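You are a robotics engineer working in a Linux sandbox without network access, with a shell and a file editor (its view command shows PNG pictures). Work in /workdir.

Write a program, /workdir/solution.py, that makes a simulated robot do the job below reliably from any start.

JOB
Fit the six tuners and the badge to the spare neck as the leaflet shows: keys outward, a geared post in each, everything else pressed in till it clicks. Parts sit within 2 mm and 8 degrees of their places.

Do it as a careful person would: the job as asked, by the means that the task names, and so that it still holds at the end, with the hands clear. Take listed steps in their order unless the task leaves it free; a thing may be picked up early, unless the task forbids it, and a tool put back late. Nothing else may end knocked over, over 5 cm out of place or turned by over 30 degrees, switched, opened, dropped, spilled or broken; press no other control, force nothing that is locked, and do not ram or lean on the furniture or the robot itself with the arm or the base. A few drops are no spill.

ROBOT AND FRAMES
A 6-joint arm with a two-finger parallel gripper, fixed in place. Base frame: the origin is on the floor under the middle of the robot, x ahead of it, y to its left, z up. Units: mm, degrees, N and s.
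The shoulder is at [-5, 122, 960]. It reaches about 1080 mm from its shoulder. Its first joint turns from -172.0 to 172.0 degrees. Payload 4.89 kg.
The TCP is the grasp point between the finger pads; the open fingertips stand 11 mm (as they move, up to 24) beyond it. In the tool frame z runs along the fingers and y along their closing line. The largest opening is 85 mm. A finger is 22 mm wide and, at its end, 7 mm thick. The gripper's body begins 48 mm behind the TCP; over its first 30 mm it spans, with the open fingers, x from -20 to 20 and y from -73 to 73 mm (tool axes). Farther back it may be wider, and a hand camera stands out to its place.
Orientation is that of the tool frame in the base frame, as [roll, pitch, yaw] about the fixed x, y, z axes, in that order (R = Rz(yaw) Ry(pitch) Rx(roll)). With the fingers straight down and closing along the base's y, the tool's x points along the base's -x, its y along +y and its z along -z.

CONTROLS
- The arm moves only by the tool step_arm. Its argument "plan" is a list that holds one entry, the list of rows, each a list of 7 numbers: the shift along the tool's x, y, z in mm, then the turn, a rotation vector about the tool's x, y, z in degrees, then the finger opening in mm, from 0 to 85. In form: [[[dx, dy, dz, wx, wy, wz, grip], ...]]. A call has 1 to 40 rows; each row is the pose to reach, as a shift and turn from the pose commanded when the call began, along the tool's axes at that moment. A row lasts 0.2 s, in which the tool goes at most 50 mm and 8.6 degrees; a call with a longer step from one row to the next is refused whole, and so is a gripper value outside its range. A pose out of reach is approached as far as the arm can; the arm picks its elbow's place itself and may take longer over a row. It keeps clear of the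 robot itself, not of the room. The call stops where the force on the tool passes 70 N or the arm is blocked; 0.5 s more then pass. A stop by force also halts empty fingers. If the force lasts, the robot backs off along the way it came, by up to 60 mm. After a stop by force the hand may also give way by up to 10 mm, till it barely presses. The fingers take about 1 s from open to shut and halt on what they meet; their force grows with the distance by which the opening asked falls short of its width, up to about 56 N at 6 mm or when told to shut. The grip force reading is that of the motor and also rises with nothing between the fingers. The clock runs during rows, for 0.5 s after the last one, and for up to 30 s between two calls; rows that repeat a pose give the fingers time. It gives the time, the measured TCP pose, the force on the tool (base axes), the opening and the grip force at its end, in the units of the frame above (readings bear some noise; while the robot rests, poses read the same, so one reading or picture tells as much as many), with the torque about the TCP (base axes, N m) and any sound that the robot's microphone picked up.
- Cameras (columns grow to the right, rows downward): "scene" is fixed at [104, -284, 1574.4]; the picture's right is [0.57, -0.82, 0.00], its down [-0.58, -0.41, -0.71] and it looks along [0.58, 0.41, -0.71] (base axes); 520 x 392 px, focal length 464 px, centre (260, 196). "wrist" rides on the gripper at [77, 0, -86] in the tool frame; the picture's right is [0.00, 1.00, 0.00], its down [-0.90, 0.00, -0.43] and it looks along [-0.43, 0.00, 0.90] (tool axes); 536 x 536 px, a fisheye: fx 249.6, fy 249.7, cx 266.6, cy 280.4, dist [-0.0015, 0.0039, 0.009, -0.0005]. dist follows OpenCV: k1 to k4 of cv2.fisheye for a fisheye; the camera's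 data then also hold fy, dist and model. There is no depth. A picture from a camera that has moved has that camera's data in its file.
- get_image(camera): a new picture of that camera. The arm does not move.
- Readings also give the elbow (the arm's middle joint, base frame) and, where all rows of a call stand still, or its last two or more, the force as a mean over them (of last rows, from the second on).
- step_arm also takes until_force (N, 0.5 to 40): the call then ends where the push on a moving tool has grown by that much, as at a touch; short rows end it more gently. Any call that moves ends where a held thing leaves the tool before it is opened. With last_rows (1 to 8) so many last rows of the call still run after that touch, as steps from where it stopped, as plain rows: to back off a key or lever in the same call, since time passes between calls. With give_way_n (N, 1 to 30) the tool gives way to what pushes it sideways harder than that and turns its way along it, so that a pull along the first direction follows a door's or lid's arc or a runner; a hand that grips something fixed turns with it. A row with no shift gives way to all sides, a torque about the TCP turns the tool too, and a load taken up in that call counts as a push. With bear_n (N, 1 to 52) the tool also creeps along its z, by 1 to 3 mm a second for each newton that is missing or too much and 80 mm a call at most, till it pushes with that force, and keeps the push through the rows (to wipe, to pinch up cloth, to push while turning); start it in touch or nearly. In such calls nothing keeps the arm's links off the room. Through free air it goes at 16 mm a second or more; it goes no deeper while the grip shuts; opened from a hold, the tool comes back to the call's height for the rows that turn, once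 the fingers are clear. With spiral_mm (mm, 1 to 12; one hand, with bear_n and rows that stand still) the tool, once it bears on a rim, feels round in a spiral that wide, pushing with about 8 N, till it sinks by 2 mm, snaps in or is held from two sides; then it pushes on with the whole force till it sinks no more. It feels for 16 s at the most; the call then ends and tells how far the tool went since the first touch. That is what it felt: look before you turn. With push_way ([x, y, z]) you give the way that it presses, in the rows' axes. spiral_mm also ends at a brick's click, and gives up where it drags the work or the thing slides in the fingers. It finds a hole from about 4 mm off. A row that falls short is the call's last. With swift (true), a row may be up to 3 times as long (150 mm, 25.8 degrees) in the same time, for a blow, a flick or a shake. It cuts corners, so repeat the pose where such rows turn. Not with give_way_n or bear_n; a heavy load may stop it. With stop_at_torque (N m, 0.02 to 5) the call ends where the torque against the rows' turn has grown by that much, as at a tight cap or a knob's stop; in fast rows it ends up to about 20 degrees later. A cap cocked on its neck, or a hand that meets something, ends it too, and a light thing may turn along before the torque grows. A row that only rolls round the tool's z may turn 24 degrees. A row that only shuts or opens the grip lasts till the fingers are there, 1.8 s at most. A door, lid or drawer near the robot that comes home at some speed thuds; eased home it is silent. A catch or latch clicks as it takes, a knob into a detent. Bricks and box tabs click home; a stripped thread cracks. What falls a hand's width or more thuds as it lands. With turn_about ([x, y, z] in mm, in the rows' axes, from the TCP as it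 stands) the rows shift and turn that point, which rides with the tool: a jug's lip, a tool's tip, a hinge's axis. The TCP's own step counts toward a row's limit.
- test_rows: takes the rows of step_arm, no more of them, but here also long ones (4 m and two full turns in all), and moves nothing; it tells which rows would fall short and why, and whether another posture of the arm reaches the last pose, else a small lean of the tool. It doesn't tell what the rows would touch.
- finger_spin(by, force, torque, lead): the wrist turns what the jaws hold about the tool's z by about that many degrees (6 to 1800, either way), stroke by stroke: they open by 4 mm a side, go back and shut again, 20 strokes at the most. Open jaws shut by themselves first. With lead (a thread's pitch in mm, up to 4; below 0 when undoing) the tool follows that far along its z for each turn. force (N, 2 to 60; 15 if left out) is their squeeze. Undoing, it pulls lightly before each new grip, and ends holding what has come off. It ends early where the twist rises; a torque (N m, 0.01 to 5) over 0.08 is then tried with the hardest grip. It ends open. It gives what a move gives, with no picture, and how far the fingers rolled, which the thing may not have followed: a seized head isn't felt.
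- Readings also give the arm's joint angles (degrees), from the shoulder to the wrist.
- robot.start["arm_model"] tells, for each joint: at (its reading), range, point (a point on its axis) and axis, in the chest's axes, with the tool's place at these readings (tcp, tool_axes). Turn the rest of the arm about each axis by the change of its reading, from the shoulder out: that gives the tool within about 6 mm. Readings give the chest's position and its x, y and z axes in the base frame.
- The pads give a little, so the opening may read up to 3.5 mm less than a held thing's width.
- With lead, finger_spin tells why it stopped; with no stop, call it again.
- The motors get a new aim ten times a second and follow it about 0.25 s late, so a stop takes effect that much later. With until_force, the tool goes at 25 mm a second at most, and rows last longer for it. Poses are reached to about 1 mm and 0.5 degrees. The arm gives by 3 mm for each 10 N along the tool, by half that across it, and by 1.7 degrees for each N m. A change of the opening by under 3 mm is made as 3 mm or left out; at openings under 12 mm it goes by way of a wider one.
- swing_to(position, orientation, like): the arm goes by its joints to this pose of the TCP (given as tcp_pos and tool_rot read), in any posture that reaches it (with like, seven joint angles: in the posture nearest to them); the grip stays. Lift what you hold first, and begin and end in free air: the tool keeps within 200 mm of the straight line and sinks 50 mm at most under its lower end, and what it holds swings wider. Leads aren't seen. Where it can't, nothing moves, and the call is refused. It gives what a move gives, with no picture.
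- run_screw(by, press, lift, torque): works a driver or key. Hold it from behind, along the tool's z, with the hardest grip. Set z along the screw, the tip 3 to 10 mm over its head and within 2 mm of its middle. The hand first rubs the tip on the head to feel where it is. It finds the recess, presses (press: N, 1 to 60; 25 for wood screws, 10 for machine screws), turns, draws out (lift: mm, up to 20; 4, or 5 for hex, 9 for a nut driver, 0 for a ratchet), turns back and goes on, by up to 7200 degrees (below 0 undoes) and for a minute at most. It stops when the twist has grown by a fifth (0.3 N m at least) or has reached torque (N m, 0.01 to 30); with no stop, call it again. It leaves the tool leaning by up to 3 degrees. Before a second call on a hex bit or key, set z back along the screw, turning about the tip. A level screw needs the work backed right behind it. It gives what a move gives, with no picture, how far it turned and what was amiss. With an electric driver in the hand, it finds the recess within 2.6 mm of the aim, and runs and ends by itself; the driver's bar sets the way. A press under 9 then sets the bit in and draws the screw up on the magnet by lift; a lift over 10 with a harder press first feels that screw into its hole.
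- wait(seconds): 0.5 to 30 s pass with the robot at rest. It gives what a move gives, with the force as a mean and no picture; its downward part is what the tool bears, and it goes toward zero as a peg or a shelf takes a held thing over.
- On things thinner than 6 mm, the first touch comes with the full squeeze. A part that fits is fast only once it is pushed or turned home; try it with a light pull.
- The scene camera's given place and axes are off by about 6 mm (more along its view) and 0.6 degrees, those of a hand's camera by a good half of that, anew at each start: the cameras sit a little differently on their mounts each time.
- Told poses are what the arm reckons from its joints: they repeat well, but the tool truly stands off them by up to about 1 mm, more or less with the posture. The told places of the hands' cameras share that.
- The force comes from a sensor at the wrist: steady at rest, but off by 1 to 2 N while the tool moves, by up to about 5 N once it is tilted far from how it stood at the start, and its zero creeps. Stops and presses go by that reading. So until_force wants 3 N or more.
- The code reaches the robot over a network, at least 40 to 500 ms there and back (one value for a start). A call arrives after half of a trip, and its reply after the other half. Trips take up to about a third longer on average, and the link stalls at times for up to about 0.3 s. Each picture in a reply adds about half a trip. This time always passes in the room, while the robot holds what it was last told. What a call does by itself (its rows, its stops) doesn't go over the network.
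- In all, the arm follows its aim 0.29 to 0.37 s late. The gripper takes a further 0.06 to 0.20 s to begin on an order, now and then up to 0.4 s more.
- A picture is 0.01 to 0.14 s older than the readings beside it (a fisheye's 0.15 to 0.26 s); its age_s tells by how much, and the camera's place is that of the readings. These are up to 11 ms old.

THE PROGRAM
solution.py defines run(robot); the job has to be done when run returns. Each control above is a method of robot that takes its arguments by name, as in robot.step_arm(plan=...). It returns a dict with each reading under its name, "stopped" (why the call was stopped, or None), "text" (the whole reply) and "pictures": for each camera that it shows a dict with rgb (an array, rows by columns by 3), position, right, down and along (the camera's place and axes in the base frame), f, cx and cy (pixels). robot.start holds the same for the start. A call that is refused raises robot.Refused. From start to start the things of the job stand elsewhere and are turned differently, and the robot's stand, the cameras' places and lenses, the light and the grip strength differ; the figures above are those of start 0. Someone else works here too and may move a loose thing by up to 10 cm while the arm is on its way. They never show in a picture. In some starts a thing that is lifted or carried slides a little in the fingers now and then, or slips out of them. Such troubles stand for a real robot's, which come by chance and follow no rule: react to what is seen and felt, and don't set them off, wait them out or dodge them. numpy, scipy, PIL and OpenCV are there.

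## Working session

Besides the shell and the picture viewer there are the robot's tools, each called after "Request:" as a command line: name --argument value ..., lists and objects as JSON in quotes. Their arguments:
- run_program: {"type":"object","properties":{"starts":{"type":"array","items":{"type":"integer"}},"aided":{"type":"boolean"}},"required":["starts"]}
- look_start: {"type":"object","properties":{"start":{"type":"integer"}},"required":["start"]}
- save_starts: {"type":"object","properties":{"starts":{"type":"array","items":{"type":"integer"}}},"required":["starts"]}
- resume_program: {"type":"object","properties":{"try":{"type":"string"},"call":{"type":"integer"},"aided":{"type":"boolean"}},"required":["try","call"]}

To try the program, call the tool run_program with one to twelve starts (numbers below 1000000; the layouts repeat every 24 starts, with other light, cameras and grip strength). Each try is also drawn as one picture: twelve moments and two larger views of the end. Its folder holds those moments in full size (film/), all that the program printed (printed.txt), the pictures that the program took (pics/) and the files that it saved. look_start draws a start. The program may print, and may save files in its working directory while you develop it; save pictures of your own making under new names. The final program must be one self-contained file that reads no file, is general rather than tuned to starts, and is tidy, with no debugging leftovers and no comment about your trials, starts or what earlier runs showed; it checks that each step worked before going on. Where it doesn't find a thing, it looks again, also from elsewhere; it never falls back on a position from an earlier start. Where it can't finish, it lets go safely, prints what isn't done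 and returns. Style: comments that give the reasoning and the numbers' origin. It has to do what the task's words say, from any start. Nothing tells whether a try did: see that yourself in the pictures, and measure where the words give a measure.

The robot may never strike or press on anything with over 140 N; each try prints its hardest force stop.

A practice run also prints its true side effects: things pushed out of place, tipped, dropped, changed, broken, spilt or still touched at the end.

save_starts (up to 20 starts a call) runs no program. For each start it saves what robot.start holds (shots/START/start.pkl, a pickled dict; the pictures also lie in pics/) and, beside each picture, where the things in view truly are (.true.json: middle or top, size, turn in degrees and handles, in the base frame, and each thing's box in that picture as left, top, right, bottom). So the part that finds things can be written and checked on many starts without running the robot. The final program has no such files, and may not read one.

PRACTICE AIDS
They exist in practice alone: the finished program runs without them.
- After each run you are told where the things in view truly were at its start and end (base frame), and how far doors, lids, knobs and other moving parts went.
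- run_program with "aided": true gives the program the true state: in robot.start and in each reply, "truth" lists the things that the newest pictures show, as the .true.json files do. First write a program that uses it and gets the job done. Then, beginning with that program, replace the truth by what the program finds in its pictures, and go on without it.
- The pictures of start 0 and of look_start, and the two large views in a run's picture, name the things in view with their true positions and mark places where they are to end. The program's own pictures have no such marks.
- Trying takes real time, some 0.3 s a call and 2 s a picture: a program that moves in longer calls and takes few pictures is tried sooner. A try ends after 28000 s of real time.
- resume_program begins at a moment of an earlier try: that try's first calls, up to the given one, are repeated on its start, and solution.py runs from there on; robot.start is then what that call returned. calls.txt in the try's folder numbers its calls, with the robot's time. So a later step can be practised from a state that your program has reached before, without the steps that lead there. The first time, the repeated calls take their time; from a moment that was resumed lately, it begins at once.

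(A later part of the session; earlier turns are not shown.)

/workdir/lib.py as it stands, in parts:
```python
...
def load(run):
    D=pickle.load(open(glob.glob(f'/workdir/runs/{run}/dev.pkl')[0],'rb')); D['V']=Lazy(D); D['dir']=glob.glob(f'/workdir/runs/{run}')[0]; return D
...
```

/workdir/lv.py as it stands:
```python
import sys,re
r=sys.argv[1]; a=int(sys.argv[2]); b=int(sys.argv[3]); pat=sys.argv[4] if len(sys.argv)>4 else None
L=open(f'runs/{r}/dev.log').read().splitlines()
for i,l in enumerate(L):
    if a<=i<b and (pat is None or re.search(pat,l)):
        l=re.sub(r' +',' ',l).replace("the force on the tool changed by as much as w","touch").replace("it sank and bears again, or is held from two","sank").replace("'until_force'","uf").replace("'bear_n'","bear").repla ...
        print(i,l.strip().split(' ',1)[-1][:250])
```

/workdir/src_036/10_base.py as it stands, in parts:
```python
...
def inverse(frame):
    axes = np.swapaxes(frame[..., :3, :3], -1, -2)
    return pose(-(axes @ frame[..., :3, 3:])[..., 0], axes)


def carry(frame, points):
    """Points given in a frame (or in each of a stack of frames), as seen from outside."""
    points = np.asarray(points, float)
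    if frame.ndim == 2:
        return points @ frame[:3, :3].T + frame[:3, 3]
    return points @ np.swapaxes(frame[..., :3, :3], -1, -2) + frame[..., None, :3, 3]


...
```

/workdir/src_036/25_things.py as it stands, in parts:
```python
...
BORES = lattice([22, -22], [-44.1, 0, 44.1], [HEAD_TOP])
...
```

```bash
cd /workdir; export OMP_NUM_THREADS=1 OPENBLAS_NUM_THREADS=1; cat > t_post.py <<'E'
from lib import *
for run in sorted(glob.glob(f'runs/{sys.argv[1]}_*')):
    D=load(run[5:]); F=D['neck']; z={}
    for p in D['pics']:
        for t in p[3] or []:
            if 'post' in t['name']:
                c=carry(inverse(F),t['centre']); d=np.linalg.norm(BORES[:,:2]-c[:2],axis=1)
                if d.min()<2.5: z[int(d.argmin())]=t['centre'][2]
    print(run[5:],[z.get(k) for k in range(6)])
E
python t_post.py 036; for r in 220 233; do python lv.py 036_start$r 0 400 'post|found|lastlook|left the|width|seated' | cut -c1-215 | awk '/inspect <post/{p=1} p' | head -95; echo; done
```

```text
036_start219 [781.0, 781.0, 781.0, 781.0, 781.0, 781.0]
036_start220 [781.0, 781.0, 781.0, 781.0, 781.0, 781.0]
036_start221 [781.0, 781.0, 781.0, 781.0, 781.0, 781.0]
036_start222 [781.0, 781.0, 781.0, 781.0, 781.0, 781.0]
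036_start223 [781.0, 781.0, 781.0, 781.0, 781.0, 781.0]
036_start224 [781.0, 781.0, 781.0, 781.0, 781.0, 781.0]
036_start225 [781.0, 781.0, 781.0, 781.0, 781.0, 781.0]
036_start226 [781.0, 781.0, 781.0, 781.0, 781.0, 781.0]
036_start227 [781.0, 781.0, 781.0, 781.0, 781.0, 781.0]
036_start229 [781.0, 781.0, 781.0, 781.0, 781.0, 781.0]
036_start230 [781.0, 781.0, 781.0, 781.0, 781.0, 781.0]
036_start233 [781.0, 781.0, 781.0, 781.0, 781.0, 781.0]
8 <inspect <post [61.9 -8.2 22.7] tilt 1 key 90 s0.45>
9 take <plan 5.4 w13 tilt 1> -> <post [-195.4 -162.6 32.7] tilt 0 key 15 s0.00>
10 lastlook pic37 s0.32 moved [-0.2 -0. -0.] [-0. 0. 0.]
12 <let_go <post [-194.8 -162.7 33.] tilt 0 key 15 s0.45>
13 <inspect <post [-49.6 -45.2 23.2] tilt 2 key 90 s0.55>
14 take <plan 7.2 w13 tilt 2> -> <post [-152.6 -165.8 32.7] tilt 0 key 180 s0.00>
15 lastlook pic42 s0.60 moved [-0.4 -0. -0.] [0. 0. 0.8]
17 <let_go <post [-151.9 -165.6 32.7] tilt 0 key 180 s0.55>
21 lastlook pic47 s0.52 moved [-0.3 0.2 -0.] [0. 0. -0.1]
25 seated [49] True
31 lastlook pic53 s0.36 moved [-0.1 0.1 -0.] [0. -0. 0.7]
38 lastlook pic58 s0.40 moved [-0.2 -0.1 -0.] [0. 0. 0.4]
46 lastlook pic63 s0.49 moved [-0.3 -0.2 -0.] [0. -0. 0.3]
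54 seated [65] False
55 seated [66, 67, 68] False
58 seated [69, 70, 71] False
60 found <ba [-38.2 -52.6 53.3] tilt 8 key -165 s0.53> <ba [-96.7 435.5 12.1] tilt 45 key 79 s0.52> <ba [-172.5 274.3 22.3] tilt 3 key 177 s0.49> {'thorough': True}
63 lastlook pic83 s0.49 moved [0.1 -0.4 -0.] [0. 0. -1.3]
68 seated [85] True
74 lastlook pic89 s0.47 moved [-1.7 -0.2 -0.] [0. -0. -0.2]
82 lastlook pic94 s0.42 moved [0.3 0.2 -0.] [0. -0. -0.4]
88 seated [96] True
91 >fit_one post
92 <inspect <post [86.2 -55.2 22.9] tilt 1 key 90 s0.42>
93 take <plan 7.1 w13 tilt 1> -> <post [22. -44. 51.7] tilt 0 key 180 s0.00>
94 lastlook pic100 s0.40 moved [-0.1 0.2 -0.] [0. 0. 0.2]
98 <let_go <post [21.4 -44.2 47.3] tilt 1 key -180 s0.42>
99 seated [102] True
100 >fit_one post
101 <inspect <post [61. 101.2 22.8] tilt 1 key 90 s0.41>
102 take <plan 6.5 w13 tilt 1> -> <post [22.1 0. 51.7] tilt 0 key 90 s0.00>
103 lastlook pic106 s0.42 moved [-0.1 -0.3 -0.] [-0. -0. -0.]
105 <let_go <post [22.7 0. 51.1] tilt 0 key 90 s0.41>
106 seated [108] True
107 >fit_one post
108 <inspect <post [-207.9 -63.8 22.4] tilt 1 key 90 s0.65>
109 take <plan 6.5 w13 tilt 1> -> <post [22.1 44.1 51.7] tilt 0 key 105 s0.00>
110 lastlook pic112 s0.42 moved [0.5 0.2 -0.] [0. 0. -0.]
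112 <let_go <post [22.4 43.7 51.6] tilt 0 key 105 s0.65>
113 seated [114] True
114 >fit_one post
115 !inspect ('there is no post where one was expected')
116 >search_for <post [-151.9 -165.6 32.7] tilt 0 key 180 s0.55>
118 found <po [-256.6 -205.8 23.] tilt 1 key 90 s0.45> <po [-194.8 -162.7 33.] tilt 0 key 15 s0.45> <po [-136.6 -59.9 15.2] tilt 83 key 5 s0.24> <po [-152. -165.9 27.] tilt 0 key 90 s0.43> {'thorough': True}
119 <inspect <post [-256.8 -205.3 22.7] tilt 1 key 90 s0.45>
120 take <plan 6.5 w13 tilt 1> -> <post [-22. -44.1 51.7] tilt 0 key 120 s0.00>
121 lastlook pic126 s0.27 moved [0.1 -0.2 -0.] [-0. -0. -0.1]
123 <let_go <post [-21.3 -44.4 52.5] tilt 0 key 120 s0.45>
124 seated [128] True
125 >fit_one post
126 <inspect <post [-195. -164.4 32.9] tilt 0 key 15 s0.24>
127 take <plan 6.5 w13 tilt 0> -> <post [-22. -0. 51.7] tilt 0 key 30 s0.00>
128 lastlook pic132 s0.17 moved [0.5 -0.8 -0.] [0. 0. 0.]
129 !bring ('the post is not in the fingers as it should be')
130 <let_go <post [-194.7 -165.2 32.9] tilt 0 key 15 s0.24>
131 >search_for <post [-194.7 -165.2 32.9] tilt 0 key 15 s0.24>
133 found <po [-173.9 -59.9 17.] tilt 80 key -179 s0.26> <po [-136.6 -59.9 15.2] tilt 83 key 5 s0.24> <po [-130.2 -235.5 15.4] tilt 79 key 58 s0.24> <po [-171.6 -231.4 17.6] tilt 84 key 64 s0.21> {'thorough': True}
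134 <inspect <post [-171.8 -60. 28.4] tilt 65 key -6 s0.28>
135 take <plan 10.5 w13 tilt 56> -> <post [-22. -0.1 51.7] tilt 0 key -0 s0.00>
136 lastlook pic141 s0.17 moved [0.8 0.5 0.] [0. -0. 0.3]
137 !bring ('the post is not in the fingers as it should be')
138 <let_go <post [-171. -59.6 28.4] tilt 65 key -6 s0.28>
139 >search_for <post [-171. -59.6 28.4] tilt 65 key -6 s0.28>
141 found <po [-136.6 -59.9 15.2] tilt 83 key 5 s0.24> <po [-130.2 -235.5 15.4] tilt 79 key 58 s0.24> <po [-157.1 -78.2 15.5] tilt 79 key 84 s0.22> <po [-163.1 -34.7 14.4] tilt 84 key 89 s0.22> {'thorough': True}
142 <inspect <post [-171.7 -59.8 29.5] tilt 64 key -7 s0.36>
143 take <plan 10.6 w13 tilt 55> -> <post [-22. -0. 51.7] tilt 0 key 30 s0.00>
144 lastlook pic152 s0.09 moved [-1.5 0.6 -0.] [0. 0. -2.9]
145 !bring ('the post is no longer where it was')
146 !inspect ('there is no post where one was expected')
147 !inspect ('there is no post where one was expected')
148 seated [159, 160, 161] False
149 seated [162, 163, 164] False
150 <inspect <post [-171.8 -61.3 16.9] tilt 38 key -19 s0.23>
151 take <plan 8.0 w13 tilt 38> -> <post [-22. -0. 51.7] tilt 0 key 30 s0.00>
152 lastlook pic168 s0.11 moved [0.2 -1.5 0.] [0. -0. 1.8]
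153 !bring ('the post is not in the fingers as it should be')
154 <let_go <post [-171.5 -62.9 16.8] tilt 38 key -17 s0.23>
155 >search_for <post [-171.5 -62.9 16.8] tilt 38 key -17 s0.23>
157 found <po [-157.2 -77.7 17.] tilt 79 key 83 s0.24> <po [-156.5 -59.2 37.3] tilt 177 key 90 s0.22> <po [-152.1 -166.4 27.2] tilt 0 key 90 s0.46> <po [-195.1 -163.6 27.1] tilt 0 key 90 s0.42> {'thorough': True}
158 <inspect <post [-169.8 -60.6 26.3] tilt 61 key -15 s0.24>
159 take <plan 10.4 w13 tilt 61> -> <post [-22. -0.1 51.7] tilt 0 key -15 s0.00>
160 lastlook pic179 s0.08 moved [0.3 0.4 -0.] [-0. 0. -0.7]
161 !bring ('the post is not in the fingers as it should be')
162 <let_go <post [-169.7 -60.2 26.5] tilt 61 key -16 s0.24>
163 >search_for <post [-169.7 -60.2 26.5] tilt 61 key -16 s0.24>
165 found <po [-156.2 -58.8 37.5] tilt 177 key 90 s0.30> <po [-152. -166.3 27.2] tilt 0 key 90 s0.47> <po [-195. -163.5 27.5] tilt 0 key 90 s0.44> <po [-156. -78.1 15.7] tilt 82 key 84 s0.27> {'thorough': True}
166 <inspect <post [-174.3 -61.2 14.5] tilt 75 key -3 s0.26>
167 take <plan 18.4 w13 tilt 56> -> <post [-22. -0. 58.2] tilt 0 key 30 s0.00>
168 lastlook pic190 s0.30 moved [1.5 0.8 -0.] [-0. -0. 0.7]
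169 !bring ('the post is not in the fingers as it should be')
170 <let_go <post [-172.9 -60.4 14.5] tilt 75 key -3 s0.26>
171 >search_for <post [-172.9 -60.4 14.5] tilt 75 key -3 s0.26>
173 found <po [-191.1 50.8 24.] tilt 80 key 83 s0.25> <po [-152. -166.3 27.2] tilt 0 key 90 s0.47> <po [-195. -163.5 27.5] tilt 0 key 90 s0.44> <po [-156. -78.1 15.7] tilt 82 key 84 s0.27> {'thorough': True}
174 !inspect ('there is no post where one was expected')
175 seated [201, 202, 203] False

8 <inspect <post [-60.7 -55. 22.8] tilt 1 key 90 s0.51>
9 take <plan 5.4 w13 tilt 1> -> <post [-173.7 -178. 32.8] tilt 0 key 15 s0.00>
10 lastlook pic36 s0.37 moved [-0. -0.1 -0.] [-0. -0. -0.]
12 <let_go <post [-173.6 -177.5 33.2] tilt 0 key 15 s0.51>
13 <inspect <post [-50.8 46.4 23.2] tilt 0 key 90 s0.52>
14 take <plan 6.3 w13 tilt 0> -> <post [-130.7 -177.6 32.8] tilt 0 key -0 s0.00>
15 lastlook pic41 s0.28 moved [0.1 -0.3 -0.] [-0. 0. -0.]
17 <let_go <post [-130.2 -177.4 33.] tilt 0 key 0 s0.52>
21 lastlook pic46 s0.40 moved [-0.5 0.8 -0.] [0. -0. 0.5]
30 lastlook pic51 s0.41 moved [0. 0. -0.] [0. -0. 0.3]
39 lastlook pic56 s0.47 moved [-0. 0.2 -0.] [0. -0. 0.3]
43 seated [58] True
49 lastlook pic62 s0.53 moved [-0.1 0.3 -0.] [0. -0. -0.8]
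56 lastlook pic67 s0.47 moved [0.4 1. -0.] [0. 0. -3.6]
61 seated [69] True
70 lastlook pic73 s0.49 moved [-0.1 0. -0.] [-0. 0. -0.3]
74 seated [75] True
77 >fit_one post
78 <inspect <post [-170.9 -1.3 23.6] tilt 1 key 90 s0.59>
79 take <plan 6.5 w13 tilt 1> -> <post [22.1 -44.1 51.7] tilt 0 key 90 s0.00>
80 lastlook pic79 s0.35 moved [0.1 -0.2 -0.] [-0. 0. 0.1]
82 <let_go <post [21.8 -44.2 52.1] tilt 0 key 90 s0.59>
83 seated [81] True
84 >fit_one post
85 <inspect <post [-230.3 -166.3 23.] tilt 1 key 90 s0.52>
86 take <plan 6.5 w13 tilt 1> -> <post [22.1 0. 51.7] tilt 0 key 105 s0.00>
87 lastlook pic85 s0.43 moved [-0.2 0. -0.] [-0. 0. 0.1]
89 <let_go <post [22.5 -0.5 51.4] tilt 0 key 105 s0.52>
90 seated [87] True
91 >fit_one post
92 <inspect <post [-195.7 -120.7 22.9] tilt 0 key 90 s0.51>
93 take <plan 6.4 w13 tilt 0> -> <post [22.1 44.1 51.7] tilt 0 key 105 s0.00>
94 lastlook pic91 s0.46 moved [-0.1 0.5 -0.] [0. -0. -0.1]
98 <let_go <post [22. 44.8 48.1] tilt 1 key 105 s0.51>
99 seated [93] True
100 >fit_one post
101 <inspect <post [-130.2 -177.7 32.2] tilt 0 key -0 s0.26>
102 take <plan 6.4 w13 tilt 0> -> <post [-22. -44.2 51.7] tilt 0 key 15 s0.00>
103 lastlook pic97 s0.22 moved [0.2 -2. -0.] [0. 0. 0.]
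104 !bring ('the post is not in the fingers as it should be')
105 <let_go <post [-129.5 -179.6 32.2] tilt 0 key -0 s0.26>
106 >search_for <post [-129.5 -179.6 32.2] tilt 0 key -0 s0.26>
108 found <po [-173.6 -177.5 33.2] tilt 0 key 15 s0.51> <po [-152.9 -107.8 22.7] tilt 1 key 90 s0.43> <po [-154.6 -60.9 37.] tilt 177 key 90 s0.32> <po [184.6 214.8 24.6] tilt 24 key 89 s0.21> <po [-136.9 -60.3 16.2
109 <inspect <post [-174.7 -177.8 32.7] tilt 0 key 15 s0.23>
110 take <plan 6.4 w13 tilt 0> -> <post [-22. -44.1 51.7] tilt 0 key 30 s0.00>
111 lastlook pic106 s0.15 moved [0.2 2.1 0.] [-0. -0. -0.]
112 !bring ('the post is not in the fingers as it should be')
113 <let_go <post [-174.4 -175.7 32.7] tilt 0 key 15 s0.23>
114 >search_for <post [-174.4 -175.7 32.7] tilt 0 key 15 s0.23>
116 found <po [-153.6 -107.6 24.2] tilt 1 key 90 s0.49> <po [-154.6 -60.9 37.] tilt 177 key 90 s0.32> <po [-163. -85.8 14.8] tilt 82 key 90 s0.26> <po [-173.7 -162.1 42.7] tilt 83 key 95 s0.22> <po [184.6 214.8 24.6
117 <inspect <post [-153.4 -107.9 23.1] tilt 1 key 90 s0.52>
118 take <plan 6.5 w13 tilt 1> -> <post [-21.9 -44.1 51.7] tilt 0 key 105 s0.00>
119 lastlook pic115 s0.31 moved [0.1 0.2 -0.] [0. 0. -0.1]
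121 <let_go <post [-22.1 -44.2 51.7] tilt 0 key 105 s0.52>
122 seated [117] True
123 >fit_one post
124 <inspect <post [-173.9 -52.1 12.7] tilt 103 key 1 s0.23>
125 take <plan 43.7 w6 tilt 7> -> <post [-101.8 240. 8.9] tilt 96 key 90 s0.00>
126 lastlook pic121 s0.19 moved [-0.3 -0.7 -0.] [-0. -0. -0.3]
127 width 0.0 of 6
128 !bring ('the post is not in the fingers as it should be')
129 <let_go <post [-174.3 -52.8 12.7] tilt 103 key 1 s0.23>
130 >search_for <post [-174.3 -52.8 12.7] tilt 103 key 1 s0.23>
132 found <po [-173.3 -160.9 43.5] tilt 83 key 93 s0.30> <po [-163. -85.8 14.8] tilt 82 key 90 s0.26> <po [-135.2 70.8 22.5] tilt 91 key 179 s0.26> <po [-164.2 -34.8 14.9] tilt 87 key 91 s0.22> {'thorough': True}
133 <inspect <post [-173.6 -178.3 26.7] tilt 0 key 90 s0.34>
134 take <plan 8.1 w13 tilt 0> -> <post [-21.9 -0. 51.7] tilt 0 key 75 s0.00>
135 lastlook pic133 s0.41 moved [-0.5 1.2 -0.] [-0. 0. -0.]
137 <let_go <post [-22. 0. 51.7] tilt 0 key 75 s0.34>
138 seated [135] True
139 >fit_one post
140 <inspect <post [-163.5 -85.5 14.5] tilt 82 key 90 s0.22>
141 take <plan 14.6 w13 tilt 62> -> <post [-22. 44.1 51.7] tilt 0 key -150 s0.00>
142 lastlook pic139 s0.01 moved [0.6 -0.5 -0.] [0. -0. 2.]
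143 !bring ('the post is no longer where it was')
144 !inspect ('there is no post where one was expected')
145 !inspect ('there is no post where one was expected')
146 <inspect <post [-173.6 -61. 16.9] tilt 78 key -3 s0.23>
147 take <plan 15.5 w13 tilt 58> -> <post [-22. 44. 51.7] tilt 0 key 15 s0.00>
148 lastlook pic149 s0.28 moved [-0.3 1.1 -0.] [0. -0. 0.6]
149 !bring ('the post is not in the fingers as it should be')
150 <let_go <post [-173.1 -60. 16.9] tilt 78 key -2 s0.23>
151 >search_for <post [-173.1 -60. 16.9] tilt 78 key -2 s0.23>
153 found <po [-172.9 -60.6 16.6] tilt 82 key -6 s0.42> <po [-129.8 -177.5 26.8] tilt 0 key 90 s0.53> {'thorough': True}
154 <inspect <post [-173.9 -60.6 16.1] tilt 81 key -2 s0.37>
155 take <plan 23.5 w13 tilt 41> -> <post [-22. 44.1 58.2] tilt 0 key -150 s0.00>
156 lastlook pic160 s0.16 moved [-0.1 -0.6 0.] [0. -0. -0.]
157 !bring ('the post is not in the fingers as it should be')
158 <let_go <post [-174. -61.2 16.1] tilt 81 key -2 s0.37>
159 >search_for <post [-174. -61.2 16.1] tilt 81 key -2 s0.37>
161 found <po [-129.7 -177.5 26.8] tilt 0 key 90 s0.54> <po [-173.5 -60.5 17.1] tilt 79 key -3 s0.40> {'thorough': True}
162 seated [168, 169, 170] False
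163 <inspect <post [-130.2 -177.5 27.1] tilt 0 key 90 s0.41>
164 take <plan 8.0 w13 tilt 0> -> <post [-21.9 44.1 51.7] tilt 0 key 75 s0.00>
165 lastlook pic174 s0.38 moved [-0.4 0.5 -0.] [-0. 0. 0.]
167 <let_go <post [-21.4 44. 52.3] tilt 0 key 75 s0.41>
```

```bash
cd /workdir; ls; wc -l src/*.py; cat src/00_header.py src/10_base.py src/20_shapes.py src/25_things.py
```

```text
D.pkl
D2.pkl
FX.pkl
FX_old.pkl
H.pkl
MF.pkl
__pycache__
cal0.py
det
dev.py
dev_drop.py
dev_pop.py
dev_rec.py
dev_res.py
dev_slip.py
dev_survey.py
dev_x.py
e1.py
e10.py
e11.py
e12.py
e13.py
e14.py
e15.py
e16.py
e17.py
e18.py
e19.py
e2.py
e20.py
e21.py
e22.py
e23.py
e3.py
e4.py
e5.py
e6.py
e7.py
e8.py
e9.py
ed.py
exp0.py
fit0.py
fit1.py
fit2.py
geo.py
ins.py
lg.py
lib.py
lv.py
mkcal.py
mkdet.py
mkres.py
mount0a.npy
mount0b.npy
pics
runs
shots
solution.py
src
src_029
src_030
src_031
src_036
start0
t_a.py
t_all.py
t_b.py
t_c.py
t_col.py
t_d.py
t_drop.py
t_e.py
t_f.py
t_fix.py
t_g.py
t_h.py
t_i.py
t_j.py
t_k.py
t_l.py
t_m.py
t_mem.py
t_n.py
t_neck.py
t_o.py
t_p.py
t_parts.py
t_plan.py
t_post.py
t_q.py
t_r.py
t_reg.py
t_s.py
t_x.py
tr.py
v
     7 src/00_header.py
   107 src/10_base.py
   189 src/20_shapes.py
   114 src/25_things.py
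   105 src/30_view.py
   141 src/40_matching.py
   155 src/50_arm.py
    62 src/55_neck.py
   318 src/60_bench.py
   480 src/70_planning.py
   219 src/75_worker.py
   262 src/80_job.py
  2159 total
"""Fit six tuners, their posts and caps, and a badge to a guitar neck, in the leaflet's order.

The hand's camera is calibrated on the holes in the neck's head, and then surveys the bench.
Things are found by matching the edges of simple models to its pictures. Each part is looked
at closely, gripped so that it comes upright over its seat, and pressed in until it clicks.
Whatever slips or has been moved is searched for and taken up again, however it lies.
"""
import copy
import dataclasses
import functools
import itertools
import re

import cv2
import numpy as np
from scipy import ndimage
from scipy.linalg import block_diag, eigvalsh
from scipy.optimize import least_squares
from scipy.spatial import ConvexHull, KDTree
from scipy.spatial.transform import Rotation

EX, EY, EZ = np.eye(3)


# ---------------------------------------------------------------- geometry
# Poses are 4 x 4 matrices; most helpers also take stacks of them.

def unit(v):
    v = np.asarray(v, float)
    return v / np.maximum(np.linalg.norm(v, axis=-1, keepdims=True), 1e-12)


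def turn(vector):
    """Rotation matrix of a rotation vector in degrees."""
    return Rotation.from_rotvec(vector, degrees=True).as_matrix()


def turn_of(matrix):
    return Rotation.from_matrix(matrix).as_rotvec(degrees=True)


def angle(a, b):
    return np.degrees(np.arccos(np.clip((unit(a) * unit(b)).sum(-1), -1, 1)))


def swing(a, b):
    """The least rotation that takes direction a to direction b."""
    axis = np.cross(a, b)
    if np.linalg.norm(axis) < 1e-9:
        axis = np.cross(a, EX if abs(a[0]) < 0.5 else EY)
    return turn(unit(axis) * angle(a, b))


def pose(place=(0, 0, 0), axes=np.eye(3)):
    place, axes = np.asarray(place, float), np.asarray(axes, float)
    out = np.zeros(np.broadcast_shapes(place.shape[:-1], axes.shape[:-2]) + (4, 4))
    out[..., :3, :3], out[..., :3, 3], out[..., 3, 3] = axes, place, 1
    return out


def flat_pose(x, y, z, yaw=0.0):
    return pose((x, y, z), turn(EZ * yaw))


def yaw_of(frame):
    return np.degrees(np.arctan2(frame[1, 0], frame[0, 0]))


def inverse(frame):
    axes = np.swapaxes(frame[..., :3, :3], -1, -2)
    return pose(-(axes @ frame[..., :3, 3:])[..., 0], axes)


def carry(frame, points):
    """Points given in a frame (or in each of a stack of frames), as seen from outside."""
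    points = np.asarray(points, float)
    if frame.ndim == 2:
        return points @ frame[:3, :3].T + frame[:3, 3]
    return points @ np.swapaxes(frame[..., :3, :3], -1, -2) + frame[..., None, :3, 3]


def shifted(frame, by):
    out = frame.copy()
    out[..., :3, 3] += by
    return out


def nudged(frame, step):
    """The frame shifted by step[:3] (mm) and turned about its origin by step[3:] (degrees)."""
    return pose(frame[:3, 3] + step[:3], turn(step[3:]) @ frame[:3, :3])


def tool_pose(place, yaw=0.0, tilt=0.0):
    """Fingers down, the camera behind them as seen along yaw, the tips swung ahead by tilt."""
    return pose(place, turn(EZ * yaw) @ turn(-EY * tilt) @ np.diag([-1.0, 1.0, -1.0]))


SPINS = pose(axes=turn(EZ * np.arange(0, 360, 15)[:, None]))


def spread(count):
    """Evenly spread directions (a Fibonacci spiral on the sphere)."""
    z = 1 - (2 * np.arange(count) + 1) / count
    around = np.arange(count) * np.pi * (3 - 5 ** 0.5)
    return np.c_[np.sqrt(1 - z * z) * np.cos(around), np.sqrt(1 - z * z) * np.sin(around), z]


def blocks(rows, size):
    """The rows in blocks, so that the arrays worked out from them stay small."""
    return [rows[k:k + size] for k in range(0, len(rows), size)]


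def lattice(*axes):
    return np.stack(np.meshgrid(*axes, indexing="ij"), -1).reshape(-1, len(axes)).astype(float)


# ---------------------------------------------------------------- shapes

class Solid:
    """A disc (section: radius) or convex polygon (section: corners), drawn out along a frame's z."""

    def __init__(self, section, low, high, frame=np.eye(4)):
        self.low, self.high, self.frame, self.back = low, high, frame, inverse(frame)
        self.round = np.isscalar(section)
        if self.round:
            self.radius = section
        else:
            corners = np.array(section, float)
            hull = ConvexHull(corners)
            self.corners, self.planes = corners[hull.vertices], hull.equations

    def placed(self, frame):
        moved = copy.copy(self)
        moved.frame = frame @ self.frame
        moved.back = inverse(moved.frame)
        return moved

    def distance(self, points):
        """Signed distance, never too large."""
        p = carry(self.back, points)
        side = (np.hypot(p[..., 0], p[..., 1]) - self.radius if self.round
                else (p[..., :2] @ self.planes[:, :2].T + self.planes[:, 2]).max(-1))
        end = np.maximum(self.low - p[..., 2], p[..., 2] - self.high)
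        return np.where((side > 0) & (end > 0), np.hypot(side, end), np.maximum(side, end))

    def hides(self, points, eye, skin=0.2):
        """Whether the lines from the points to the eye pass through it, deeper than the skin."""
        p = carry(self.back, points)
        ray = carry(self.back, eye) - p + 1e-7
        a, b = (self.low + skin - p[:, 2]) / ray[:, 2], (self.high - skin - p[:, 2]) / ray[:, 2]
        enter, leave = np.maximum(np.minimum(a, b), 0), np.minimum(np.maximum(a, b), 1)
        if self.round:
            square = (ray[:, :2] ** 2).sum(1)
            middle = -(p[:, :2] * ray[:, :2]).sum(1) / square
            half = middle ** 2 - ((p[:, :2] ** 2).sum(1) - (self.radius - skin) ** 2) / square
            half = np.sqrt(np.maximum(half, 0))
            return np.maximum(enter, middle - half) < np.minimum(leave, middle + half)
        rate = ray[:, :2] @ self.planes[:, :2].T
        cross = -(p[:, :2] @ self.planes[:, :2].T + self.planes[:, 2] + skin) / rate
        return (np.maximum(enter, np.where(rate < 0, cross, 0).max(1))
                < np.minimum(leave, np.where(rate > 0, cross, 1).min(1)))

    def rim(self, spacing):
        """Points round the section, with their tangents."""
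        if self.round:
            around = np.linspace(0, 2 * np.pi, max(int(6.3 * self.radius / spacing), 8), endpoint=False)
            spokes = np.c_[np.cos(around), np.sin(around), 0 * around]
            return self.radius * spokes, np.cross(EZ, spokes)
        corners = np.c_[self.corners, np.zeros(len(self.corners))]
        sides = [line(a, b, spacing) for a, b in zip(corners, np.roll(corners, -1, 0))]
        return [np.vstack(column) for column in zip(*sides)]

    def edges(self, eye, spacing):
        """Points on its edges and, if it is round, on its outline from the eye, with tangents."""
        points, tangents = self.rim(spacing)
        pieces = [(points + EZ * z, tangents) for z in {self.low, self.high}]
        if self.high > self.low:
            if self.round:
                x, y, _ = carry(self.back, eye)
                off = np.arccos(min(self.radius / max(np.hypot(x, y), 1e-9), 1))
                sides = np.arctan2(y, x) + np.array([off, -off])
                feet = self.radius * np.c_[np.cos(sides), np.sin(sides)]
            else:
                feet = self.corners
            pieces += [line((*foot, self.low), (*foot, self.high), spacing) for foot in feet]
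        points, tangents = (np.vstack(column) for column in zip(*pieces))
        return carry(self.frame, points), tangents @ self.frame[:3, :3].T

    def surface(self, spacing):
        """Points all over it, the corners among them."""
        rim = self.rim(spacing)[0]
        if not self.round:
            rim = np.vstack([rim, np.c_[self.corners, np.zeros(len(self.corners))]])
        levels = np.linspace(self.low, self.high, int(np.ceil((self.high - self.low) / spacing)) + 1)
        spans = [np.arange(a + spacing * 0.7, b, spacing) for a, b in zip(rim.min(0)[:2], rim.max(0)[:2])]
        ends = carry(self.frame, lattice(*spans, [self.low, self.high]))
        return np.vstack([carry(self.frame, rim + EZ * z) for z in levels] + [ends[self.distance(ends) < 0.01]])


def line(start, end, spacing):
    start, end = np.array(start, float), np.array(end, float)
    count = max(round(np.linalg.norm(end - start) / spacing), 1)
    share = (np.arange(count)[:, None] + 0.5) / count
    return start + share * (end - start), np.tile(unit(end - start), (count, 1))


class Stroke:
    """A straight edge on its own."""

    def __init__(self, start, end):
        self.ends = start, end

    def edges(self, eye, spacing):
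        return line(*self.ends, spacing)


def rod(radius, low, high, x=0.0, y=0.0):
    return Solid(radius, low, high, pose((x, y, 0)))


def ring(radius, z, x=0.0, y=0.0):
    return rod(radius, z, z, x, y)


def box(xs, ys, zs):
    return Solid(lattice(xs, ys), *zs)


def side_profile(corners, low, high):
    """A polygon in (y, z), drawn out along x."""
    return Solid(corners, low, high, pose(axes=np.array([EY, EZ, EX]).T))


def leaning_profile(corners, low, high):
    """A polygon in (z, x), drawn out along y."""
    return Solid(corners, low, high, pose(axes=np.array([EZ, EX, EY]).T))


def mirrored(corners):
    return [(side * x, y) for x, y in corners for side in (1, -1)]


class Shape:
    """Solids, and marks such as the rims of holes. Unseen solids only take up room."""

    def __init__(self, solids, marks=(), spacing=1.6, unseen=()):
        self.drawn, self.solids = [*solids, *marks], [*solids, *unseen]
        self.spacing = spacing

    def distance(self, points):
        return np.min([solid.distance(points) for solid in self.solids], 0)

    def hides(self, points, eye):
        return np.any([solid.hides(points, eye) for solid in self.solids], 0)

    def outline(self, eye):
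        """Points on the edges that an eye at this place sees, with their tangents."""
        points, tangents = (np.vstack(column) for column in
                            zip(*(solid.edges(eye, self.spacing) for solid in self.drawn)))
        shown = ~self.hides(points, eye) & (abs((tangents * unit(eye - points)).sum(1)) < 0.95)
        return points[shown], tangents[shown]

    def surface(self):
        points = np.vstack([solid.surface(1.5 * self.spacing) for solid in self.solids])
        return points[self.distance(points) > -0.01]

    def hull(self):
        return self.surface[ConvexHull(self.surface).vertices]

    def bounds(self):
        return np.array([self.surface.min(0), self.surface.max(0)])

    @property
    def middle(self):
        return self.bounds.mean(0)


def fingertip(opening):
    """How far the tips stand beyond the TCP: they swing on links 57.5 mm long."""
    return np.sqrt(57.5 ** 2 - (opening / 2 - 5.7) ** 2) - 33


@functools.cache
def hand(opening):
    """The gripper and camera in the tool frame: the given sizes, and outlines taken from pictures."""
    gap, tip = opening / 2, fingertip(opening)
    fingers, links = [], []
    for side in (1, -1):
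        def profile(corners, half):
            return side_profile([(side * y, z) for y, z in corners], -half, half)

        fingers += [profile(lattice([gap, gap + 7], [tip - 38, tip]), 11),
                    profile([(gap + 7, tip - 3), (gap + 13, tip - 8), (gap + 15, tip - 38), (gap + 7, tip - 38)], 7.5)]
        links += [profile([(gap, tip - 38), (gap + 15, tip - 30), (gap + 32, tip - 45), (gap + 30, tip - 58),
                           (gap, tip - 50)], 14),
                  profile([(gap + 2, tip - 41), (gap + 16, tip - 44), (min(gap + 36, 73), tip - 58), (73, -66),
                           (70, -85), (4, -85), (4, -60)], 20)]
    body = [box((-20, 20), (-38, 38), (-80, -48)), rod(43, -200, -75), box((-56, -28), (-28, 28), (-150, -78)),
            box((30, 104), (-22, 22), (-135, -90)), box((62, 104), (-22, 22), (-90, -77))]
    return Shape(fingers, spacing=2.0), Shape(links, spacing=5.0), Shape(body, spacing=8.0)


# ---------------------------------------------------------------- the things of the job
# All sizes were measured in close pictures from several sides.

class Kind(Shape):
    """A kind of part. Its z is the axis it is fitted along; z = 0 is the face that rests on its seat.

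    Its first solid is the round wall by which it is fitted, the second its stem, if it has one. lead is how far
    it travels inside its seat. ups tells which of its directions points up in each way it can lie on a level face,
    right side up first. Only a keyed part has a right way round.
    """

    def __init__(self, name, solids, marks, lead, ups, keyed=False):
        super().__init__(solids, marks)
        self.name, self.wall, self.lead = name, solids[0], lead
        self.pivot = EZ * (self.wall.low + self.wall.high) / 2
        self.ups, self.keyed = unit(ups), keyed
        # A part that leans on something may have any direction up. These are about 20 degrees apart.
        # Without a stem, its outline is the same either way up.
        tilts = np.array([22, 44, 66, 114, 136, 158][:3 * len(solids)])
        self.leaning = spread(100) if keyed else turn(EY * tilts[:, None]) @ EZ
        self.all_ups = np.vstack([self.ups, self.leaning])
        self.spins = SPINS[:1] if keyed else SPINS  # the turns that leave it looking the same

    def lying(self, up):
        """Its frames all the way round with this direction up, on z = 0, the middle over the origin."""
        # 7.5 degrees move no point of a part by more than twice the blur of an edge.
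        yaws = np.arange(0, 360, 7.5 if self.keyed or abs(up[2]) < 0.999 else 360)
        axes = turn(EZ * yaws[:, None]) @ swing(up, EZ)
        places = -axes @ self.middle
        places[:, 2] = -(self.hull @ up).min()
        return pose(places, axes)


KEY = [(3.9, 25.5), (10.8, 33.3), (6.85, 42.9)]  # half width, y


def tuner(name, side):
    """The key points along y. A bass tuner (side 1) has its barrel at -x and its locating tab at +x."""
    barrel = pose((-11.5 * side, 0, 5), turn(-90 * EX))
    key = [(x - 11.5 * side, y) for x, y in mirrored(KEY)]
    solids = [rod(9.1, 0, 14.7), rod(4.8, -9.7, 0), Solid(4, -6.5, 17.4, barrel), Solid(2, 17.4, 25.5, barrel),
              Solid(key, 2.25, 7.75), rod(3.6, 0, 2.5, 12.1 * side, -4), rod(1.3, -4, 0, 12.1 * side, -4)]
    # The faces of its convex hull on which it balances.
    ups = np.array([(0.72, 0.13, 0.68), (0.33, -0.14, 0.93), (0.07, -0.27, 0.96), (-0.69, -0.35, 0.64),
                    (0.98, 0.17, 0), (0.73, 0.18, -0.66), (-0.88, -0.34, -0.33), (0.03, -0.18, -0.98)]) * (side, 1, 1)
    return Kind(name, solids, [ring(6.8, 14.7)], 10, ups, keyed=True)


TREBLE, BASS = tuner("treble tuner", -1), tuner("bass tuner", 1)
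POST = Kind("post", [rod(6.5, 0, 9), rod(3, -36, 0)], [], 36, [EZ, (1, 0, 0.09), -EZ])
CAP = Kind("cap", [rod(11.2, -5, 3)], [ring(9.2, -5)], 5, [EZ, -EZ, EX])
BADGE = Kind("badge", [rod(11, 0, 6.3), rod(5.8, -6.7, 0)], [ring(7.3, 6.6)], 7, [EZ, (0.79, 0, 0.61), -EZ, EX])
KINDS = TREBLE, BASS, POST, CAP, BADGE  # in the leaflet's order
DISCS = CAP, BADGE

# The neck's frame: on the bench, under the middle of the six bores, x away from the robot, y to the heel.
HEAD_TOP = 49
BORES = lattice([22, -22], [-44.1, 0, 44.1], [HEAD_TOP])
BADGE_HOLE = np.array([0, -83.1, HEAD_TOP])
NECK_OUTLINE = [(0, -108), (25, -100), (43, -84), (39, 0), (41, 66), (22, 95), (28, 535)]  # half width, y
HEAD_HOLES = Shape([], [ring(4.7, z, x, y) for x, y, z in BORES] + [ring(6, HEAD_TOP, *BADGE_HOLE[:2])]
                   + [ring(1.55, z, x - 4 * np.sign(x), y + 12) for x, y, z in BORES],
                   spacing=1.3, unseen=[box((-40, 40), (-90, 60), (40, 48))])
# The head on its prop, the half-round back, and the two clamps that hold it off the bench.
NECK = Shape([Solid(mirrored(NECK_OUTLINE[:6]), 33, HEAD_TOP), box((-20, 20), (-105, -70), (0, 34))]
             + [leaning_profile([(z, x * half) for x, z in mirrored([(1, 18), (1, 32), (0.8, 41), (0.45, 47)])], *ys)
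                for half, ys in ((24, (80, 210)), (25.5, (210, 330)), (27, (330, 440)), (29, (440, 537)))]
             + [solid for y in (150, 420) for solid in
                (box((-45, 45), (y - 18, y + 18), (0, 20)), box((-44, 44), (y - 10, y + 10), (45, 53)),
                 rod(4.5, 0, 56, -36, y), rod(4.5, 0, 56, 36, y))], spacing=4.0)


class Holder(Shape):
    """A loose wooden holder; sockets tells where each kind of part may stand in it."""

    def __init__(self, solids, marks, sockets, unseen=()):
        super().__init__(solids, marks, 3.0, unseen)
        self.sockets = sockets


TRAY_HOLES = lattice([0], np.arange(-125, 126, 50), [20])
RACK_ROW = np.arange(-107.5, 108, 43)
TRAY = Holder([box((-48, 48), (-155, 155), (0, 20))], [ring(4.75, z, x, y) for x, y, z in TRAY_HOLES],
              {TREBLE: TRAY_HOLES, BASS: TRAY_HOLES})
RACK = Holder([box((-130, 130), (7, 48), (0, 40)), box((-130, 130), (-48, 7), (0, 11))],
              [ring(3.3, 40, x, 28) for x in RACK_ROW],
              {POST: lattice(RACK_ROW, [28], [40]), CAP: lattice(RACK_ROW, [-24.5], [24])},
              [rod(5, 11, 24, x, -24.5) for x in RACK_ROW])
BLOCK = Holder([box((-22.5, 22.5), (-22.5, 22.5), (0, 14))], [ring(6, 14)], {BADGE: np.array([[0.0, 0, 14]])})
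# The leaflet is an A3 tent card. It is found by its foot, the only part that every view shows.
LEAFLET = Shape([], [Stroke((0, -211, 0), (0, 211, 0))] + [Stroke((0, y, 0), (28, y, 60)) for y in (-211, 211)],
                4.0, [leaning_profile([(0, 0), (272, 127), (0, 218)], -211, 211)])
# What the hand must stay out of: the bench itself, the drum sampler with its leads and its sign
# beside the neck's tip, the walls behind and to the left, and the cupboard in that corner.
EDGE = -268
BENCH_TOP = box((EDGE, 425), (-1000, 690), (-40, 0))
SURROUNDINGS = Shape([
    box((-42, 104), (-700, -422), (0, 80)),
    leaning_profile([(-40, 128), (76, 124), (345, 280), (338, 312), (-40, 312)], -700, -271),
    box((440, 600), (-1000, 900), (-700, 1500)), box((-1500, 600), (685, 900), (-700, 1500)),
    box((-1500, -415), (490, 900), (-700, 1500))], spacing=60.0)


def seats(kind):
    """Where the parts of a kind belong, in the neck's frame. The keys point outward."""
    if kind is BADGE:
        return [pose(BADGE_HOLE)]
    if kind.keyed:
        side = 1 if kind is TREBLE else -1
        return [flat_pose(*bore, -90 * side) for bore in BORES if bore[0] * side > 0]
    # A post's gear lies on the cup's floor, a cap on its rim.
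    return [pose(bore + EZ * (5.7 if kind is POST else 14.9)) for bore in BORES]
```

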